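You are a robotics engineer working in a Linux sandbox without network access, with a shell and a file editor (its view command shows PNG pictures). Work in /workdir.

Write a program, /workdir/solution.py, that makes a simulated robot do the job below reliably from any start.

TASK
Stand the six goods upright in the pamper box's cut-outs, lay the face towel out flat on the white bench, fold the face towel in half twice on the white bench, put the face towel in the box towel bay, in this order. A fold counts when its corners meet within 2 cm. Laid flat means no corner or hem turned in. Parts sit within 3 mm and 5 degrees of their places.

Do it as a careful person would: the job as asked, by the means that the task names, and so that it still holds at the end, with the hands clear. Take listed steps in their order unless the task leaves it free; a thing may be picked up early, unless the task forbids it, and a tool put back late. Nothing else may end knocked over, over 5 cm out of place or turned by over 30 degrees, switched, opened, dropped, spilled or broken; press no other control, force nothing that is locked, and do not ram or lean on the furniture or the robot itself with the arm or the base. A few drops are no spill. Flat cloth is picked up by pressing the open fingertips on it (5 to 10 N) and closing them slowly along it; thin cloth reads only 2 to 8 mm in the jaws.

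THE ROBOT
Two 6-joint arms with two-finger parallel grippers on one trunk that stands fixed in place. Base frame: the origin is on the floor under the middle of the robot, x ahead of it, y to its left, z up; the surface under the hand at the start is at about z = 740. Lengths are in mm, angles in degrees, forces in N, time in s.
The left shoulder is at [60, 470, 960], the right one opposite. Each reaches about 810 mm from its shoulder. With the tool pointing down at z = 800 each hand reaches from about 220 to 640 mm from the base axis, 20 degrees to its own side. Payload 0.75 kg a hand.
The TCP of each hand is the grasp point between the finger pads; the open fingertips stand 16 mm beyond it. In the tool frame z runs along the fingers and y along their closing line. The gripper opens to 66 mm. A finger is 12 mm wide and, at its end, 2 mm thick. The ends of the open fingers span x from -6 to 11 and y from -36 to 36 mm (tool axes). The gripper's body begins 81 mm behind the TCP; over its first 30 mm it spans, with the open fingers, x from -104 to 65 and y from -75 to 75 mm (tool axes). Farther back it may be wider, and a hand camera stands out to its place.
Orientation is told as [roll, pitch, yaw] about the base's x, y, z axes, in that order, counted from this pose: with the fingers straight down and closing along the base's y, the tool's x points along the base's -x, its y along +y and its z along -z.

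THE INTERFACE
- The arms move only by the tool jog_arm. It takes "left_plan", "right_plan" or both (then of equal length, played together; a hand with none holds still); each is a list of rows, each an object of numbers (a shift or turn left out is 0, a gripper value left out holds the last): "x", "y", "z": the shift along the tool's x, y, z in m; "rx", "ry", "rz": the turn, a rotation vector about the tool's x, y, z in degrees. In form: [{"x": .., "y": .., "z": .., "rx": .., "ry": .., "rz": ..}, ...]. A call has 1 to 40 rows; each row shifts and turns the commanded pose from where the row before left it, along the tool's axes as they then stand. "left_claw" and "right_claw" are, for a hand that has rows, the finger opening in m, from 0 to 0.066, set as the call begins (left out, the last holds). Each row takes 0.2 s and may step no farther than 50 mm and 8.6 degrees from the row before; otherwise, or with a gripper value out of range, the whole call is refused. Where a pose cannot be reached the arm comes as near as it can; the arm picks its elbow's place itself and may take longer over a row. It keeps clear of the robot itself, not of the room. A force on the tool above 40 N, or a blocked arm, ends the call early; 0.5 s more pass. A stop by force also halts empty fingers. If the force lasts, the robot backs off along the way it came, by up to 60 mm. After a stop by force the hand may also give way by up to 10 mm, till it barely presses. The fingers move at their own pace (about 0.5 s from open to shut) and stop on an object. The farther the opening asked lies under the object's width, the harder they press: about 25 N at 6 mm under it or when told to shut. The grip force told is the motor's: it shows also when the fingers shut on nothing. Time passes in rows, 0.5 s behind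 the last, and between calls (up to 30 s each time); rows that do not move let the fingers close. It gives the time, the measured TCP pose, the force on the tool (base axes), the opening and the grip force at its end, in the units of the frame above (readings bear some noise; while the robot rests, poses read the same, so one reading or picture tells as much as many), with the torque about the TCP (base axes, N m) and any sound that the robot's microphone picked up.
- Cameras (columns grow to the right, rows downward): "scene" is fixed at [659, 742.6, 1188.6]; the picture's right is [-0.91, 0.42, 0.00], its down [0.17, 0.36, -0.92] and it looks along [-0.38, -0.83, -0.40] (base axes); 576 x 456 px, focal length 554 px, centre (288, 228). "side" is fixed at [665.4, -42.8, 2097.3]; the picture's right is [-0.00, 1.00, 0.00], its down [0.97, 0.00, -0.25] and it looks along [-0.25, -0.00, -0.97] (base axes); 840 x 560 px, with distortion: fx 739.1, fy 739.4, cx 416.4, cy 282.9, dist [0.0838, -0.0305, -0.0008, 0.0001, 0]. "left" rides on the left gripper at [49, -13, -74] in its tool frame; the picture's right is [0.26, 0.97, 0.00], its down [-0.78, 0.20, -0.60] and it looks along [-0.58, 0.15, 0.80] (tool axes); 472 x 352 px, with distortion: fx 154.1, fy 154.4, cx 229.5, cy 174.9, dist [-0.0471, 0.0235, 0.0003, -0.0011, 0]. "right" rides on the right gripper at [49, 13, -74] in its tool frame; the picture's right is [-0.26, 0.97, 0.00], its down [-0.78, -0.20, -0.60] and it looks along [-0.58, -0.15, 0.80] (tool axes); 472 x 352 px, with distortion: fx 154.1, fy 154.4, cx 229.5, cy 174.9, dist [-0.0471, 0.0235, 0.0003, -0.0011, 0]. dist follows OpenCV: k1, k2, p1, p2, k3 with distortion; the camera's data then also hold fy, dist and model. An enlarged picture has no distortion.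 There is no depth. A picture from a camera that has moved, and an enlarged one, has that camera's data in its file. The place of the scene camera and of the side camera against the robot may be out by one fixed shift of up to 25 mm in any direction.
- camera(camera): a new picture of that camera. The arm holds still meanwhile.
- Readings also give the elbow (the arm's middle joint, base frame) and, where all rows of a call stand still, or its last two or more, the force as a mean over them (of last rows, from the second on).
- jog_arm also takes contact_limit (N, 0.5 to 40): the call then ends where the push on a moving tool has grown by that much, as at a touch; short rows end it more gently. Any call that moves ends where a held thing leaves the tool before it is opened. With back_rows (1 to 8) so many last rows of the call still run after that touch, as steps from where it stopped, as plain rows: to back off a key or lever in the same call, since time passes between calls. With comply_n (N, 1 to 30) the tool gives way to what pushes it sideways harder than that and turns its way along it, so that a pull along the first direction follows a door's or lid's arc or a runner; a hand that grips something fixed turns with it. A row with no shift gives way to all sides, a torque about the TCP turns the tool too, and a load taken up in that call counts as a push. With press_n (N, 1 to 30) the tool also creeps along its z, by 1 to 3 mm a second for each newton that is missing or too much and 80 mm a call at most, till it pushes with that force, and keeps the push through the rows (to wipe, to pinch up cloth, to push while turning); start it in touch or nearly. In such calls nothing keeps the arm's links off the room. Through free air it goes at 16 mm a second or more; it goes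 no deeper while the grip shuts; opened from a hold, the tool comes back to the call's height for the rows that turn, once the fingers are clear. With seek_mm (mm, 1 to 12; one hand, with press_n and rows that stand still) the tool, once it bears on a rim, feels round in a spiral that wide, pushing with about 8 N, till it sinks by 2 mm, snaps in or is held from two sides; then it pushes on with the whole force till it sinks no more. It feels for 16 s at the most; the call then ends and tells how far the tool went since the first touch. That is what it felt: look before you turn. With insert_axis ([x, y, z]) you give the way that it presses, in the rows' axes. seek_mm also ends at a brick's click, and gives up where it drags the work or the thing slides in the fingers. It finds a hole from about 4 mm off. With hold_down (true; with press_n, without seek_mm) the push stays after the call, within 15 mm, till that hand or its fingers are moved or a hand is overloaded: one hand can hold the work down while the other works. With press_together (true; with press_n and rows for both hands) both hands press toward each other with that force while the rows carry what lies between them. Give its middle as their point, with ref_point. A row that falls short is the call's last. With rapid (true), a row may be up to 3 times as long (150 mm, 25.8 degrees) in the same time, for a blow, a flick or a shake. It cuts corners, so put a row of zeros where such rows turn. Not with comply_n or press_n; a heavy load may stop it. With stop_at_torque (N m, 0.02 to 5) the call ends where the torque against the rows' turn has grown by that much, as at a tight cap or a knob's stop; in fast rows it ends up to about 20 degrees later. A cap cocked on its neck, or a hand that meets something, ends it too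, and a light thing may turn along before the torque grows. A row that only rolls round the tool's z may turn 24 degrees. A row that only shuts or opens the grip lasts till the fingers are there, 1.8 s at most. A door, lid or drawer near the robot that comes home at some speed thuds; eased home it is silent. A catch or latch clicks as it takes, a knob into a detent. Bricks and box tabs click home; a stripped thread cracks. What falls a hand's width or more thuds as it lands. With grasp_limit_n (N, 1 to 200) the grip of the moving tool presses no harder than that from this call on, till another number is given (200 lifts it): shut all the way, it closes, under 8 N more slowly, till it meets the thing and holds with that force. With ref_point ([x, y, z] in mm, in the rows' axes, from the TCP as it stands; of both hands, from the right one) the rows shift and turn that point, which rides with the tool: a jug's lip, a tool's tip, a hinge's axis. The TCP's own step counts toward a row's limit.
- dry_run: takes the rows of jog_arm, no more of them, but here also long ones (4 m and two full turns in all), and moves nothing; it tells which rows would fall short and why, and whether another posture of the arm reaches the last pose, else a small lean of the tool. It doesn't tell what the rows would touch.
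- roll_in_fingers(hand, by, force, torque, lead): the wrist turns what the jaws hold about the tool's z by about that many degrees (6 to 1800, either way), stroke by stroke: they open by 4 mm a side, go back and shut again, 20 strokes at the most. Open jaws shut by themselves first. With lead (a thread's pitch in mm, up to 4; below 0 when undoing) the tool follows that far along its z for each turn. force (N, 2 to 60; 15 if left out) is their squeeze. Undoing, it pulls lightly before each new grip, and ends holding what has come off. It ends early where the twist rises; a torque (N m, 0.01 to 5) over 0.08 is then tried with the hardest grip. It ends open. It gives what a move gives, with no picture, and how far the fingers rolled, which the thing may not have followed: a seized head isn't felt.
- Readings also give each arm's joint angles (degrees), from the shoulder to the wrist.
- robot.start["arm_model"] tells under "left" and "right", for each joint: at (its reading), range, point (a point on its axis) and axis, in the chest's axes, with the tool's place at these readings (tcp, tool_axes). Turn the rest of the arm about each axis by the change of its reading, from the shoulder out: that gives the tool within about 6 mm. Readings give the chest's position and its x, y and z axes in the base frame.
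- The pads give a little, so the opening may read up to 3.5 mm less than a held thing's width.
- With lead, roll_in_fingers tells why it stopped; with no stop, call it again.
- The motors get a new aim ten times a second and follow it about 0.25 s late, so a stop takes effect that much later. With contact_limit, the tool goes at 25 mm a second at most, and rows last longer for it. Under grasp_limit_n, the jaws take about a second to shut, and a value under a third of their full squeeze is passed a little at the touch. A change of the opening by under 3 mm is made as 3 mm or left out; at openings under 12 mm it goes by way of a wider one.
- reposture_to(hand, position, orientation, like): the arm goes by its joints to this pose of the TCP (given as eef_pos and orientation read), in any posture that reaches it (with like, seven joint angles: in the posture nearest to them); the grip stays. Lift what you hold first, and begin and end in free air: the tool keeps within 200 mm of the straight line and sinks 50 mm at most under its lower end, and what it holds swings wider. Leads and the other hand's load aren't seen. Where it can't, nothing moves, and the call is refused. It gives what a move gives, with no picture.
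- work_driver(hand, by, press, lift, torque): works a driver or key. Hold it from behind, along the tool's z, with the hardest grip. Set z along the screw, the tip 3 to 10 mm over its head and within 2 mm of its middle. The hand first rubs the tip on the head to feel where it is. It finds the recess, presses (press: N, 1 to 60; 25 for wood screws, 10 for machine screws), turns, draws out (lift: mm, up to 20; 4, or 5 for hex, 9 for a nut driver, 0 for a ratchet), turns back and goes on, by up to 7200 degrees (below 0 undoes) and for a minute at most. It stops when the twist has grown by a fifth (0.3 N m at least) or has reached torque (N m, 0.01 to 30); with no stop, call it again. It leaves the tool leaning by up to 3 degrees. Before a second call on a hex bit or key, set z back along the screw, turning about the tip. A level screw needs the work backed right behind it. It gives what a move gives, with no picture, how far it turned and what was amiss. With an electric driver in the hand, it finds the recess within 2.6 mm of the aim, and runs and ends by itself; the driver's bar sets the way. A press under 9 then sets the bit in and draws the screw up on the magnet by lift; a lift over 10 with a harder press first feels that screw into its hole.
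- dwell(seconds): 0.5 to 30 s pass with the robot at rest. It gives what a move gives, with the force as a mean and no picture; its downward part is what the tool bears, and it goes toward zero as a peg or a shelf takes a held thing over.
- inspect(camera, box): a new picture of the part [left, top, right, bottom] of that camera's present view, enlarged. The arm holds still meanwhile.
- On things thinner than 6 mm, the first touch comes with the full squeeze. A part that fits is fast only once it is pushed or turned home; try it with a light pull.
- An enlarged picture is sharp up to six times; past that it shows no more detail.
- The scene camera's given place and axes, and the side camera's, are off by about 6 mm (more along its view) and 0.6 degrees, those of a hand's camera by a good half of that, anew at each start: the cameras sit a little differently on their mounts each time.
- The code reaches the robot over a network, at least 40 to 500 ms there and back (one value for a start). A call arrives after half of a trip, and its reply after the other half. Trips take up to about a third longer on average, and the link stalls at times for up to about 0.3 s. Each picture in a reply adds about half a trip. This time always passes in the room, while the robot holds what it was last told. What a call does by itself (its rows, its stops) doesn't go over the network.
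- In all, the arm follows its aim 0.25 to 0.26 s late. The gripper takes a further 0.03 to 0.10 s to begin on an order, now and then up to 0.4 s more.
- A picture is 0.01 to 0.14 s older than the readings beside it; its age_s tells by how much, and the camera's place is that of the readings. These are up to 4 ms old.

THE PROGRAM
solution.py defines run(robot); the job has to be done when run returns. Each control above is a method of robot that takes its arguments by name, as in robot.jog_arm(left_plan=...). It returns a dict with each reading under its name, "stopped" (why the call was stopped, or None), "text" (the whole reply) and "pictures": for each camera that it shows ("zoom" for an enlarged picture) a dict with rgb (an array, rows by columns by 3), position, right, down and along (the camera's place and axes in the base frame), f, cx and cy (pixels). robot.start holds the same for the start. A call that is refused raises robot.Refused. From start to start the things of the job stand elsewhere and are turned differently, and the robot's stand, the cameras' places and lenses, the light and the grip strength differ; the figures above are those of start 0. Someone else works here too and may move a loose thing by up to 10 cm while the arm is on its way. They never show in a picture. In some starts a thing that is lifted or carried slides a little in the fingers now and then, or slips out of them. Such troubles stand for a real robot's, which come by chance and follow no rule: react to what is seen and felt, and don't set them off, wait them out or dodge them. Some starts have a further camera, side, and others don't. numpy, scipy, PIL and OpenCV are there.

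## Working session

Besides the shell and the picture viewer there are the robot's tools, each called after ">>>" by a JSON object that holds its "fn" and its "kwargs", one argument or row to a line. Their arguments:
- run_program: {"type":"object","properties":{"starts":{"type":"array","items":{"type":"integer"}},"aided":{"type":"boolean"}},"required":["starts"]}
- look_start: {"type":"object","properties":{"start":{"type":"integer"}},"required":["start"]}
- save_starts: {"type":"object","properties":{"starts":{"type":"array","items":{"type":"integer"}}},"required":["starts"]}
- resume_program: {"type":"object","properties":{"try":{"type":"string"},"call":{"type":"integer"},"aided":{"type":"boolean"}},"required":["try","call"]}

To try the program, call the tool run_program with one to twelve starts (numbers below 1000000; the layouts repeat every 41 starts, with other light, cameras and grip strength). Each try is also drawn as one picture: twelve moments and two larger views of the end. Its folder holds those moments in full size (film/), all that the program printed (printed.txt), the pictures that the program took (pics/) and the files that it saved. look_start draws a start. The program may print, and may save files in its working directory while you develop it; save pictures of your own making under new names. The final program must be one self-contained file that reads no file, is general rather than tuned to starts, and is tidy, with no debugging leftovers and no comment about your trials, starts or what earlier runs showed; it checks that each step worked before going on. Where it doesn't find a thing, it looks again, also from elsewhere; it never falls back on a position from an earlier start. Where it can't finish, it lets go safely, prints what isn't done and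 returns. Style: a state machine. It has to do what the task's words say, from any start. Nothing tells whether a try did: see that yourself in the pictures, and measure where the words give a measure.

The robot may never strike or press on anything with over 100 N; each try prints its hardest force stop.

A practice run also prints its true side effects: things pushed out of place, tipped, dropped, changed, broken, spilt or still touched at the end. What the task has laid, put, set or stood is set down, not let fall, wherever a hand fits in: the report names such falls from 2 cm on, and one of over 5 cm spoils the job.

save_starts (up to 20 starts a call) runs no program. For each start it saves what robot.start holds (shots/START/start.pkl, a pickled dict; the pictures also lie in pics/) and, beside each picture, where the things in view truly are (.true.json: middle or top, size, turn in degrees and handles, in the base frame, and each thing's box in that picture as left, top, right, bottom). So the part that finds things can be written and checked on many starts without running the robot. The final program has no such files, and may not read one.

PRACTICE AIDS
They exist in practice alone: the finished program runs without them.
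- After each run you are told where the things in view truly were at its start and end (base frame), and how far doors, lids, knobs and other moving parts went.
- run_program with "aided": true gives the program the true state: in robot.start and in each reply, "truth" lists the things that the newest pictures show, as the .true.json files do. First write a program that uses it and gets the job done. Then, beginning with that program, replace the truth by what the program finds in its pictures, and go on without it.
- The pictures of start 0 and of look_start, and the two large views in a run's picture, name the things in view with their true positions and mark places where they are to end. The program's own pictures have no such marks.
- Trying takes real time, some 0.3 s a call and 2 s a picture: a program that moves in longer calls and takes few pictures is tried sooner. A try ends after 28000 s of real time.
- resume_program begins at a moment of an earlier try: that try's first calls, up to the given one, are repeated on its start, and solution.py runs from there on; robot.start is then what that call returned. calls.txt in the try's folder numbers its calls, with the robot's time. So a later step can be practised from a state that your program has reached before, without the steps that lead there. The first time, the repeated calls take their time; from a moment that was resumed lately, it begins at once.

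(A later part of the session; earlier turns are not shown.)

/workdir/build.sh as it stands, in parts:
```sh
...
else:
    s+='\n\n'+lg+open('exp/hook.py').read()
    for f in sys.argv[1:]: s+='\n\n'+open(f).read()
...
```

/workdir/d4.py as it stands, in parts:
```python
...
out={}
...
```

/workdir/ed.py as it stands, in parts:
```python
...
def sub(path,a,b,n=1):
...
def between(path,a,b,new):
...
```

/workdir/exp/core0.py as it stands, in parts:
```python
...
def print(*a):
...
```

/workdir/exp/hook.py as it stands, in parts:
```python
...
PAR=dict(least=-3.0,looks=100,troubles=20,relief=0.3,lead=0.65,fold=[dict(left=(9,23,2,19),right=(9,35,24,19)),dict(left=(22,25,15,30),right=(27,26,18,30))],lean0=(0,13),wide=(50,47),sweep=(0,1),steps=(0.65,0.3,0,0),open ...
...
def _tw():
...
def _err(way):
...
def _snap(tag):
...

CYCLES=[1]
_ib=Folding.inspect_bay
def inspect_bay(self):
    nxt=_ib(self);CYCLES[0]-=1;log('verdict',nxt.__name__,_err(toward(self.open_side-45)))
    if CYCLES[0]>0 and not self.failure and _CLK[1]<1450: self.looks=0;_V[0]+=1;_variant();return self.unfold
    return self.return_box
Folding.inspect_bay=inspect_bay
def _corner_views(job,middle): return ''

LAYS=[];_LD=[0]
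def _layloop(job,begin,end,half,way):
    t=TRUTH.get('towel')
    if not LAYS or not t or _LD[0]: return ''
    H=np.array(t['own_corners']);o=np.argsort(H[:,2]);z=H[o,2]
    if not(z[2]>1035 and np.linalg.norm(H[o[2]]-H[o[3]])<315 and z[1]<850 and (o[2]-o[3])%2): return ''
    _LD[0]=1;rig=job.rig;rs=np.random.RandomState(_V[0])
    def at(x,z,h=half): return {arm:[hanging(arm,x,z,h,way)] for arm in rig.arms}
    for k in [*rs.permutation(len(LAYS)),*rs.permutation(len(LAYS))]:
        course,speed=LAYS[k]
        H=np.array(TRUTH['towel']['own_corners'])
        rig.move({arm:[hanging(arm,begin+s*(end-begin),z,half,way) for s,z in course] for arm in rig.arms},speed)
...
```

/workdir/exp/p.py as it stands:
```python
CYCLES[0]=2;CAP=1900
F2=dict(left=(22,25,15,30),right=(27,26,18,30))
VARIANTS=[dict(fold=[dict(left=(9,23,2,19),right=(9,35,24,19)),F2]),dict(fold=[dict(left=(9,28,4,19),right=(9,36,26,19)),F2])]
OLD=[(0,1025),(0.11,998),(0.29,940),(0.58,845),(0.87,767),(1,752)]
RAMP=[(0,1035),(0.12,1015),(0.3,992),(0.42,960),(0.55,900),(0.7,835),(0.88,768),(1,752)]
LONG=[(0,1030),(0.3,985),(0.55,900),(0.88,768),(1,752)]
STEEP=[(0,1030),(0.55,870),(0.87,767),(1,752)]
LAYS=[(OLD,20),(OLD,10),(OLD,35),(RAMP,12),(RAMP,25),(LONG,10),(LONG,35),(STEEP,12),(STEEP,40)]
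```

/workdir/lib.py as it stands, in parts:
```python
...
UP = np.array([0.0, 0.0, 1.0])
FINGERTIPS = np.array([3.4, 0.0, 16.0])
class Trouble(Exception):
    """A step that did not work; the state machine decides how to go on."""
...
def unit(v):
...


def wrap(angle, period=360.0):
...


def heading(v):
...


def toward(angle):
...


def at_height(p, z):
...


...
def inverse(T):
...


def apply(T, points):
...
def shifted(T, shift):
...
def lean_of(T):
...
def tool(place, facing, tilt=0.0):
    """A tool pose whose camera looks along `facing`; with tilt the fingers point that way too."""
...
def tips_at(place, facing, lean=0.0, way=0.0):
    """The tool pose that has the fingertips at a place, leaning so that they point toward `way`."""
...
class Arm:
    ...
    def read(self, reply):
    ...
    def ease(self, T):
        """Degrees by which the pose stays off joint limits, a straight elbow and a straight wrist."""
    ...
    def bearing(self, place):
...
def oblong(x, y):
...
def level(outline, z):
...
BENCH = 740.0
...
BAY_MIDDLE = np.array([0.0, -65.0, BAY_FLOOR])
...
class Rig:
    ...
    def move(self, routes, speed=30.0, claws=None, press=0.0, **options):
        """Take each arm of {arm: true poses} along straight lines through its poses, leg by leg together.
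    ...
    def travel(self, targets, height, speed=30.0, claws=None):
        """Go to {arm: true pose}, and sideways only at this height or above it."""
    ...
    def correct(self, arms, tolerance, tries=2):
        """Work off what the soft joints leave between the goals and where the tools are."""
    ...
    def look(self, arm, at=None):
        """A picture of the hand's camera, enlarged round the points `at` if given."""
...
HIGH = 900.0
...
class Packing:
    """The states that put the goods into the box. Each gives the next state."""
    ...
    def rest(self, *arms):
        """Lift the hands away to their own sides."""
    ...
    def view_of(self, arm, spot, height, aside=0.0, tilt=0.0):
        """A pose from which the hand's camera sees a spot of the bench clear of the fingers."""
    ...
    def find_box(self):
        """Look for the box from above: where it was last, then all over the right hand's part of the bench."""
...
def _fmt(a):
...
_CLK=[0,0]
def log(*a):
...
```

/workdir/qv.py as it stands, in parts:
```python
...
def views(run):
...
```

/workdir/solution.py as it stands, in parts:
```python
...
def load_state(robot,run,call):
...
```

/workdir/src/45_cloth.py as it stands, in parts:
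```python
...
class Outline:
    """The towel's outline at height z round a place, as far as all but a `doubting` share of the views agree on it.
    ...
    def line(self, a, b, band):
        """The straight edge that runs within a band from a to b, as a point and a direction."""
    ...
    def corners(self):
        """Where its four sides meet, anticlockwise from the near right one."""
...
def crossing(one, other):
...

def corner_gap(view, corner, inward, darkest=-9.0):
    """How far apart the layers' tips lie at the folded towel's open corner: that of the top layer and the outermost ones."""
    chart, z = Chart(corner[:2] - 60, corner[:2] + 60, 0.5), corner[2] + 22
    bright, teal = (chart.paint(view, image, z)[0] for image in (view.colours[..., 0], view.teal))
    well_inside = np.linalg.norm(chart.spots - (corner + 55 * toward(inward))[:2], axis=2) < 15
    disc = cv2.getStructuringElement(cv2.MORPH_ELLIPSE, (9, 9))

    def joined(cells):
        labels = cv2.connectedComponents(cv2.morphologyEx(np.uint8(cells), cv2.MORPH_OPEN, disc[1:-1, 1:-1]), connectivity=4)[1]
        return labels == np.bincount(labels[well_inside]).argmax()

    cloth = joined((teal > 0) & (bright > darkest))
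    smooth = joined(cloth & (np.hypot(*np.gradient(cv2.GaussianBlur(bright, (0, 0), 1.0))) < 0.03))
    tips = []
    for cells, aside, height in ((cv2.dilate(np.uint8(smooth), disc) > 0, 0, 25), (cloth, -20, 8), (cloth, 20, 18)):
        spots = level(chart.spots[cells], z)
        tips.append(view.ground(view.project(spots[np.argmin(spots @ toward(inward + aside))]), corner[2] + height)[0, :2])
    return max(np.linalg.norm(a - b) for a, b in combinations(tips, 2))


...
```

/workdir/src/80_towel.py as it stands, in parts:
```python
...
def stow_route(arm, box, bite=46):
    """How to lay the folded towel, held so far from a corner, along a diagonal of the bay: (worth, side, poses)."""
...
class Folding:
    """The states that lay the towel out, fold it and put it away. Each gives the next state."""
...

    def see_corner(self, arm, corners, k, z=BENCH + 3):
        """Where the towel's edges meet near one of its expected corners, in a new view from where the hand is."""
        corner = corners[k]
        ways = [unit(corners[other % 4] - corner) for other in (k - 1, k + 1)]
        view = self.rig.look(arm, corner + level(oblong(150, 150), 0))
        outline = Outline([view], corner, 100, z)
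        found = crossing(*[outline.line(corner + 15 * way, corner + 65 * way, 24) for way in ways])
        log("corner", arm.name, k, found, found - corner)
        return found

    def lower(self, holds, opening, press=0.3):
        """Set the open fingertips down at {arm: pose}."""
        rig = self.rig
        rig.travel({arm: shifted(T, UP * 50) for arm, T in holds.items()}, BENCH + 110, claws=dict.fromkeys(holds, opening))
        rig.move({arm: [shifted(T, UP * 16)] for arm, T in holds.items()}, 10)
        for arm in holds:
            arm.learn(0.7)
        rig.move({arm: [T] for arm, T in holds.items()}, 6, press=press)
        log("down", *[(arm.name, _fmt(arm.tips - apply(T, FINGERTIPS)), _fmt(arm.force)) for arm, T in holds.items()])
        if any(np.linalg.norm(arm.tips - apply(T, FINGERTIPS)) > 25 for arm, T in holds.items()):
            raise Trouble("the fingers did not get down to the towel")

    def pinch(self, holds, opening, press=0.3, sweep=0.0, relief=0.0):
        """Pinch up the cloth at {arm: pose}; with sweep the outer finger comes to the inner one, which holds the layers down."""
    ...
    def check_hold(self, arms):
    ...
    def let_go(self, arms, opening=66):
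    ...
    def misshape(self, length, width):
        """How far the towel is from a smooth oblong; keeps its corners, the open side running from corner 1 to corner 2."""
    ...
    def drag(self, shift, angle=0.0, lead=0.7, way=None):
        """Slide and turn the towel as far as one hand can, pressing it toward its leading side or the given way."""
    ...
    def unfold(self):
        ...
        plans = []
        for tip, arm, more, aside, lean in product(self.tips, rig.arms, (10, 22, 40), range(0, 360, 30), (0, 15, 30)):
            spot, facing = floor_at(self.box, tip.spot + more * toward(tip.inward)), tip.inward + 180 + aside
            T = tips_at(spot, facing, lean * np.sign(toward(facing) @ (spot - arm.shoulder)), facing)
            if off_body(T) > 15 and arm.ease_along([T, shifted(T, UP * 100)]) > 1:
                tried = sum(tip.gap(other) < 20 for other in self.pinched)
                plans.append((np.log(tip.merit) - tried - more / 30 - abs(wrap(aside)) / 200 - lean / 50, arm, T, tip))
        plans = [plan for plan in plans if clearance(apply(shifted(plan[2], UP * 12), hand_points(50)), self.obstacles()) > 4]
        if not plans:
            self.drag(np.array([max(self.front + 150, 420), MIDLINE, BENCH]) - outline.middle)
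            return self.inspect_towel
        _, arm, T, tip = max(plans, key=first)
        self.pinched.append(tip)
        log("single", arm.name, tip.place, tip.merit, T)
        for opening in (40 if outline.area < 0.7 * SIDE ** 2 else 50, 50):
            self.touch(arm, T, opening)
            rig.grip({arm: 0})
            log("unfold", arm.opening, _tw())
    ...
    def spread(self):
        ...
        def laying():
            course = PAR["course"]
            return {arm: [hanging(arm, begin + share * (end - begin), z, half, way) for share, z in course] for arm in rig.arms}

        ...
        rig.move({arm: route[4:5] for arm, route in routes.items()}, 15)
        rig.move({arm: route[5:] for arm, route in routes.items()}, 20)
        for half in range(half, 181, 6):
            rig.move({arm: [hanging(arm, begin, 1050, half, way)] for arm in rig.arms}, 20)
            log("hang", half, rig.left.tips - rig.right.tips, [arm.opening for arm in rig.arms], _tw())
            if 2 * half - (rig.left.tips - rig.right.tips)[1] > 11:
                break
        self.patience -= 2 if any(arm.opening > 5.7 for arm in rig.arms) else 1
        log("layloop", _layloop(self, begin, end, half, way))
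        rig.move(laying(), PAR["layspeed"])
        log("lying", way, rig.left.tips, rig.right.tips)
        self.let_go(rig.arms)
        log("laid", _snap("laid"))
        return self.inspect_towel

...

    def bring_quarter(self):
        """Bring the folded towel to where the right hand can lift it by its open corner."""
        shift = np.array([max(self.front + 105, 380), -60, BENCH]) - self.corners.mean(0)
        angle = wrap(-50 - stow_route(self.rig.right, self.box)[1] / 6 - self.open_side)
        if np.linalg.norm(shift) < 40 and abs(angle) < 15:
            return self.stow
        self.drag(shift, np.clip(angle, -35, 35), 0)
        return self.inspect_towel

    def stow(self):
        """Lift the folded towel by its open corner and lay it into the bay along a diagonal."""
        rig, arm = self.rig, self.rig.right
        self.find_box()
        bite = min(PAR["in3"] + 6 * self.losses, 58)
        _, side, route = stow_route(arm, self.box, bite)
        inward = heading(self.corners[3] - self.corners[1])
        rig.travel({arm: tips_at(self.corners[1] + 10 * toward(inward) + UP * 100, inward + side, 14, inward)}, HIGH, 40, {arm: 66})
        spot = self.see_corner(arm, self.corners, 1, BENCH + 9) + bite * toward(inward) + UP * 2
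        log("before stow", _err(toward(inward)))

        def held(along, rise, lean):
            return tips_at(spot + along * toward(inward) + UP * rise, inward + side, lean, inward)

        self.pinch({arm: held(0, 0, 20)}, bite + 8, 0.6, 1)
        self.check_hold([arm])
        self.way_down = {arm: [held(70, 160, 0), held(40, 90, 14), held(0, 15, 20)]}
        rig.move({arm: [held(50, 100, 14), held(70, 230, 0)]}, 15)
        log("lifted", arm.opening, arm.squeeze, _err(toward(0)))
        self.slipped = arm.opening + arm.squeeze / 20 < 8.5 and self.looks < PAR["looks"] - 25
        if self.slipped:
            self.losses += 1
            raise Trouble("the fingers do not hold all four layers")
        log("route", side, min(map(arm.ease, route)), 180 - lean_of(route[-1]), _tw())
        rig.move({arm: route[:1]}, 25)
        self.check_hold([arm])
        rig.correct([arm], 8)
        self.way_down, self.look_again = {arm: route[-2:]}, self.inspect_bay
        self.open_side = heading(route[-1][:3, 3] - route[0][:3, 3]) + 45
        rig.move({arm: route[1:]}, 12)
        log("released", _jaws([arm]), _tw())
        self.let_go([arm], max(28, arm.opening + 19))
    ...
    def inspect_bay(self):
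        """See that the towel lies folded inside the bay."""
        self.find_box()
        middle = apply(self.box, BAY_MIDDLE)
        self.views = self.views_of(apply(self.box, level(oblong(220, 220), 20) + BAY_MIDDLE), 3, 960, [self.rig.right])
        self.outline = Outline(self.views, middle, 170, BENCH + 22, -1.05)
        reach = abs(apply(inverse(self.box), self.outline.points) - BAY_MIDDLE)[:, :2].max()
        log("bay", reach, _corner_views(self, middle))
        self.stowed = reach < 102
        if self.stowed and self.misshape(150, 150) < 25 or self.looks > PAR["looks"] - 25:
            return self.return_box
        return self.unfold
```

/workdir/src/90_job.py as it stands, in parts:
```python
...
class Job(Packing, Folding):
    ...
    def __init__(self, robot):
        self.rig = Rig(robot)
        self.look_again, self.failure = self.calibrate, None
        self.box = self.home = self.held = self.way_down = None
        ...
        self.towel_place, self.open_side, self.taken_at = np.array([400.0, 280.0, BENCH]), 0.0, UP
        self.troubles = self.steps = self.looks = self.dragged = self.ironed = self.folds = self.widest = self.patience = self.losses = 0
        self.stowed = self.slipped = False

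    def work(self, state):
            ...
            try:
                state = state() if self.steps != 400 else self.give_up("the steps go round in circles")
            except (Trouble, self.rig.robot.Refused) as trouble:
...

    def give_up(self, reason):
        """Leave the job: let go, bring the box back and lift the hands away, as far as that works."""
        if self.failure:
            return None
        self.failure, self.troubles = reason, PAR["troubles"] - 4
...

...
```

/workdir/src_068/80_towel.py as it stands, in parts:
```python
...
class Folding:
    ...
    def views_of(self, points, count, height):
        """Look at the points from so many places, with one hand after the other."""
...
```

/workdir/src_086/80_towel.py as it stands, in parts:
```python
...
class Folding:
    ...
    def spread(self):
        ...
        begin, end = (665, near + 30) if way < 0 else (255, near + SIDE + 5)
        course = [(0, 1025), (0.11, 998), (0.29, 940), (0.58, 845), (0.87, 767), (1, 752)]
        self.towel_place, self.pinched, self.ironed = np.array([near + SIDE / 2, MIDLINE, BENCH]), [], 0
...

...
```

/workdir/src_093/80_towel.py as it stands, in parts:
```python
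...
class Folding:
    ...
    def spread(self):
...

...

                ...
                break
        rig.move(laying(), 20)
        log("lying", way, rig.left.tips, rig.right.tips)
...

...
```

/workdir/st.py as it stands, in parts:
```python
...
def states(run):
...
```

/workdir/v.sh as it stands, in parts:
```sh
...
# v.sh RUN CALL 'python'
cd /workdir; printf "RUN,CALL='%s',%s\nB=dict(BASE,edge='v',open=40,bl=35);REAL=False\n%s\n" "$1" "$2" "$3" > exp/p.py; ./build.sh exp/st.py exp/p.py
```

```bash
cd /workdir && cat > /tmp/e3.py <<'E'
from ed import *
T='src/80_towel.py'
between(T,'    def see_corner(self','    def lower(self','''    def see_corner(self, arm, corners, k, z):
        """Where the towel's edges meet near one of its expected corners, in a new view from where the hand is."""
        corner = corners[k]
        ways = [unit(corners[other % 4] - corner) for other in (k - 1, k + 1)]
        self.views = [self.rig.look(arm, corner + level(oblong(150, 150), 0))]
        outline = Outline(self.views, corner, 100, z)
        found = crossing(*[outline.line(corner + 15 * way, corner + 65 * way, 24) for way in ways])
        log("corner", arm.name, k, found, found - corner)
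        return (found + corner) / 2 if self.folds == 1 else found

''')
between(T,'    def bring_quarter(self)','XXXX' if False else '    def inspect_bay(self)','''    def bring_quarter(self):
        """Bring the folded towel to where the right hand can lift it by its open corner."""
        shift = np.array([max(self.front + 105, 380), -60, BENCH]) - self.corners.mean(0)
        angle = wrap(-50 - stow_route(self.rig.right, self.box)[1] / 6 - self.open_side)
        if np.linalg.norm(shift) < 40 and abs(angle) < 15:
            return self.inspect_corners
        self.drag(shift, np.clip(angle, -35, 35), 0)
        return self.inspect_towel

    def inspect_corners(self):
        """See from close by that the four corners meet; if they don't, begin anew."""
        arm, inward = self.rig.right, heading(self.corners[3] - self.corners[1])
        self.find_box()
        log("extra", _corner_views(self, self.corners[1], inward))
        facing = inward + stow_route(arm, self.box, self.bite)[1]
        self.rig.travel({arm: tips_at(self.corners[1] + 10 * toward(inward) + UP * 100, facing, 14, inward)}, HIGH, 40, {arm: 66})
        self.corners[1] = self.see_corner(arm, self.corners, 1, BENCH + 9)
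        log("before stow", _err(toward(inward)))
        return self.stow if self.corners_meet(self.views[0], self.corners[1], inward) else self.unfold

    def corners_meet(self, view, corner, inward):
        gap = corner_gap(view, corner, inward)
        log("gap", gap, _err(toward(inward)))
        self.loosely_folded = gap > 20
        return gap < PAR["gap"] or self.looks > PAR["looks"] - 30

    def holds_layers(self, least):
        """Whether the right hand's fingers stand as far apart, and press as hard, as all four layers make them."""
        if self.rig.right.opening > least and self.rig.right.squeeze > 14 or self.bite > 75:
            return True
        self.bite += 5
        return False

    def stow(self):
        """Lift the folded towel by its open corner and lay it into the bay along a diagonal."""
        rig, arm, bite = self.rig, self.rig.right, min(self.bite, 58)
        _, side, route = stow_route(arm, self.box, bite)
        inward = heading(self.corners[3] - self.corners[1])

        def held(along, rise, lean):
            return tips_at(self.corners[1] + (bite + along) * toward(inward) + UP * rise, inward + side, lean, inward)

        self.pinch({arm: held(0, 2, 20)}, bite + 8, 0.6, 1)
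        self.check_hold([arm])
        if not self.holds_layers(7.7):
            raise Trouble("the fingers did not get all four layers")
        self.way_down, self.spoiled = {arm: [held(70, 160, 0), held(40, 90, 14), held(0, 15, 20)]}, True
        rig.move({arm: [held(50, 100, 14), held(70, 230, 0)]}, 15)
        log("lifted", arm.opening, arm.squeeze, _err(toward(0)))
        if not self.holds_layers(7.15):
            raise Trouble("a layer slipped out of the fingers")
        log("route", side, min(map(arm.ease, route)), 180 - lean_of(route[-1]), _tw())
        rig.move({arm: route[:1]}, 25)
        self.check_hold([arm])
        rig.correct([arm], 8)
        self.way_down, self.look_again = {arm: route[-2:]}, self.inspect_bay
        self.open_side = heading(route[-1][:3, 3] - route[0][:3, 3]) + 45
        rig.move({arm: route[1:]}, 12)
        log("released", arm.opening, arm.squeeze, _tw())
        self.spoiled = not self.holds_layers(6.9)
        self.let_go([arm], max(28, arm.opening + 19))
        self.rest(arm)
        log("stowed", _snap("stowed"), _err(toward(0)))
        return self.inspect_bay

''')
s=open(T).read();s=s[:s.index('    def inspect_bay(self)')]+'''    def inspect_bay(self):
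        """See that the towel lies folded inside the bay; if it doesn't, begin anew."""
        arm = self.rig.right
        self.find_box()
        self.views = self.views_of(apply(self.box, level(oblong(220, 220), 20) + BAY_MIDDLE), 3, 960, [arm])
        self.outline = Outline(self.views, apply(self.box, BAY_MIDDLE), 170, BENCH + 22)
        reach = abs(apply(inverse(self.box), self.outline.points) - BAY_MIDDLE)[:, :2].max()
        log("bay", reach)
        self.stowed = reach < 102
        self.loosely_folded = self.spoiled or not self.stowed or self.misshape(150, 150) > 25
        if self.loosely_folded:
            return self.unfold if self.looks < PAR["looks"] - 30 else self.return_box
        corner, inward = self.corners[1] + UP * 4, heading(self.corners[3] - self.corners[1])
        log("extra", _corner_views(self, corner, inward))
        self.rig.travel({arm: self.view_of(arm, corner + 45 * toward(arm.bearing(corner)), 900)}, HIGH)
        view = self.rig.look(arm, corner + level(oblong(130, 130), 20))
        return self.return_box if self.corners_meet(view, corner, inward) else self.unfold
'''
s=s.replace('self.slipped','self.spoiled').replace('BENCH + 22)\n        reach','BENCH + 22, -1.05)\n        reach');open(T,'w').write(s)
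J='src/90_job.py'
sub(J,'self.stowed = self.slipped = False','self.stowed = self.spoiled = self.loosely_folded = False\n        self.bite = 46')
sub(J,' = self.losses = 0',' = 0')
sub(J,'self.steps != 400','self.steps != 500')
sub(J,'''        if self.failure:
            print(f"Stopped because {self.failure}.", "Not done: " + "; ".join(undone or ["tidying up"]) + ".")''','''        undone += ["the towel's corners may not meet within 2 cm"] * (self.folds == 2 and self.loosely_folded)
        if self.failure:
            print(f"Stopped because {self.failure}.")
        if self.failure or undone:
            print("Not done: " + "; ".join(undone or ["tidying up"]) + ".")''')
sub('src/45_cloth.py','def corner_gap(view, corner, inward, darkest=-9.0):','def corner_gap(view, corner, inward):')
sub('src/45_cloth.py','(bright > darkest))','(bright > -1.4))')
sub(T,'''        log("layloop", _layloop(self, begin, end, half, way))
        rig.move(laying(), PAR["layspeed"])''','''        rig.move(laying(), 20)''')
sub(T,'course = PAR["course"]','course = [(0, 1025), (0.11, 998), (0.29, 940), (0.58, 845), (0.87, 767), (1, 752)]')
H='exp/hook.py';s=open(H).read()
s=s[:s.index('CYCLES=[1]')]+'''
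EXTRA=True
def _corner_views(job,corner,inward):
    if not EXTRA: return ''
    arm=job.rig.right;out=[]
    for aside in (-35,35):
        eye=at_height(corner,0)-65*toward(inward+aside)+UP*(corner[2]+215);opts=[]
        for f,t in product(range(0,360,20),(0,10,20)):
            T=tool([0,0,0],f,t);T=shifted(T,eye-(T@arm.camera)[:3,3]);c=apply(inverse(T@arm.camera),corner)
            ang=np.degrees(np.arccos(unit(c)[2]));tp=np.linalg.norm(np.cross(unit(corner-eye),apply(T,FINGERTIPS)-eye))
            if T[0,3]>230: opts.append((min(arm.ease(T),8)*10-max(ang-35,0)*3-max(30-tp,0)*3-abs(wrap(f-arm.bearing(corner)))/20,T))
        if not opts: continue
        w,T=max(opts,key=first)
        if arm.ease(T)<2: continue
        job.rig.travel({arm:T},HIGH,40,{arm:66});v=job.rig.look(arm,corner+level(oblong(130,130),20))
        try: out.append(round(corner_gap(v,corner,inward),1))
        except Exception as e: out.append(repr(e))
    return f'{out} {_fmt(corner)} {inward:.0f}'
'''
import re
s=re.sub(r'PAR=dict\(least.*\n','''PAR=dict(least=-3.0,looks=120,troubles=30,gap=19.6,relief=0.3,lead=0.65,fold=[dict(left=(9,22,2,19),right=(9,32,24,19)),dict(left=(22,25,15,30),right=(27,26,18,30))],lean0=(0,13),wide=(50,47),sweep=(0,1),steps=(0.65,0.3,0,0),open1=34)
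''',s,count=1)
open(H,'w').write(s)
open('exp/p.py','w').write('''CAP=2300
_rb=Packing.return_box
_ib=Folding.inspect_bay
def inspect_bay(self):
    nxt=_ib(self);log('verdict',nxt.__name__,_err(toward(self.open_side-45)))
    if nxt.__name__=='return_box' and _CLK[1]<1350 and not self.failure: return self.unfold
    return nxt
Folding.inspect_bay=inspect_bay
''')
E
python3 - < /tmp/e3.py && ./build.sh exp/p.py && python3 - < /tmp/d4.py 2>&1 | head -5; grep -n "self.views" src/80_towel.py
```

```text
[[11.9 13.1 14.1 14.4 14.6 14.9 15.  15.8 16.4 16.5 16.6 16.8 16.8 17.  17.1 17.1 17.5 17.6 17.7 17.7 17.7 17.9 18.2 18.2 18.2 18.3 18.3 18.4 18.5 18.5 18.7 18.9 19.  19.  19.2 19.3 19.3 19.4 19.4 19.4 19.6 19.6 19.8 20.6 20.8
  21.8 23.1 24.5 24.9 25.1 26.  26.  26.8]
 [12.2 13.  15.2 21.9 16.1 20.8 15.8 16.3 17.  18.  17.2 18.6 17.1 15.1 16.6 17.  17.9 17.2 16.2 16.8 17.  13.3 15.6 18.4 17.7 19.4 19.2 18.4 18.4 18.4 17.2 18.4 17.2 17.7 19.1 17.7 20.1 19.2 19.2 20.  20.  19.1 19.1 19.2 21.8
  19.9 22.4 24.  23.  22.8 24.7 25.1 22.6]] 0.1429467465791312 1.1484823670551145
Traceback (most recent call last):
110:                rough = Outline(self.views_of(wide, 1, 1040), place, 420)
120:            views += self.views_of(np.vstack([rim + 25 * unit(rim - rough.middle), (rim + rough.middle)[::3] / 2]), more, 960)
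132:        self.views = [self.rig.look(arm, corner + level(oblong(150, 150), 0))]
133:        outline = Outline(self.views, corner, 100, z)
181:        self.views = self.see_towel(2 if self.folds else 4)
202:        log("creases", creases(self.views, corners, BENCH + 6 * 2 ** self.folds, 12 + 8 * self.folds))
203:        if creases(self.views, corners, BENCH + 6 * 2 ** self.folds, 12 + 8 * self.folds) > 50:
211:        tips = sorted(find_tips(self.views, middle), key=lambda tip: -tip.merit)[:5]
441:        return self.stow if self.corners_meet(self.views[0], self.corners[1], inward) else self.unfold
492:        self.views = self.views_of(apply(self.box, level(oblong(220, 220), 20) + BAY_MIDDLE), 3, 960, [arm])
493:        self.outline = Outline(self.views, apply(self.box, BAY_MIDDLE), 170, BENCH + 22, -1.05)
```

```bash
cd /workdir && python3 - <<'E'
from ed import *
sub('src/80_towel.py','''        if not plans:
            self.drag(''','''        if not plans and self.stowed:
            return self.return_box
        if not plans:
            self.drag(''')
E
./build.sh exp/p.py && python3 - <<'E'
exec(open('qv.py').read())
# dry check of the new states with a mock robot-free path
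job,_=load_state(None,'094_start62',[c for c,n in states('094_start62') if n=='inspect_bay'][0])
arm=job.rig.right
for b in (job.box,):
    for k in ([85,85],[-85,85],[85,-85],[-85,-85]):
        c=apply(b,BAY_MIDDLE+[*k,0]);T=job.view_of(arm,c+45*toward(arm.bearing(c)),900);print(c.round(),((T@arm.camera)[:3,3]-c).round(),round(arm.ease(T)))
E
python3 -m pyflakes solution.py 2>/dev/null | head
```

```text
[ 349. -327.  744.] [ -2.  10. 224.] 41
[ 374. -495.  744.] [  3.   9. 224.] 41
[ 517. -302.  744.] [ -1.  10. 224.] 16
[ 543. -470.  744.] [  2.  10. 224.] 17
```

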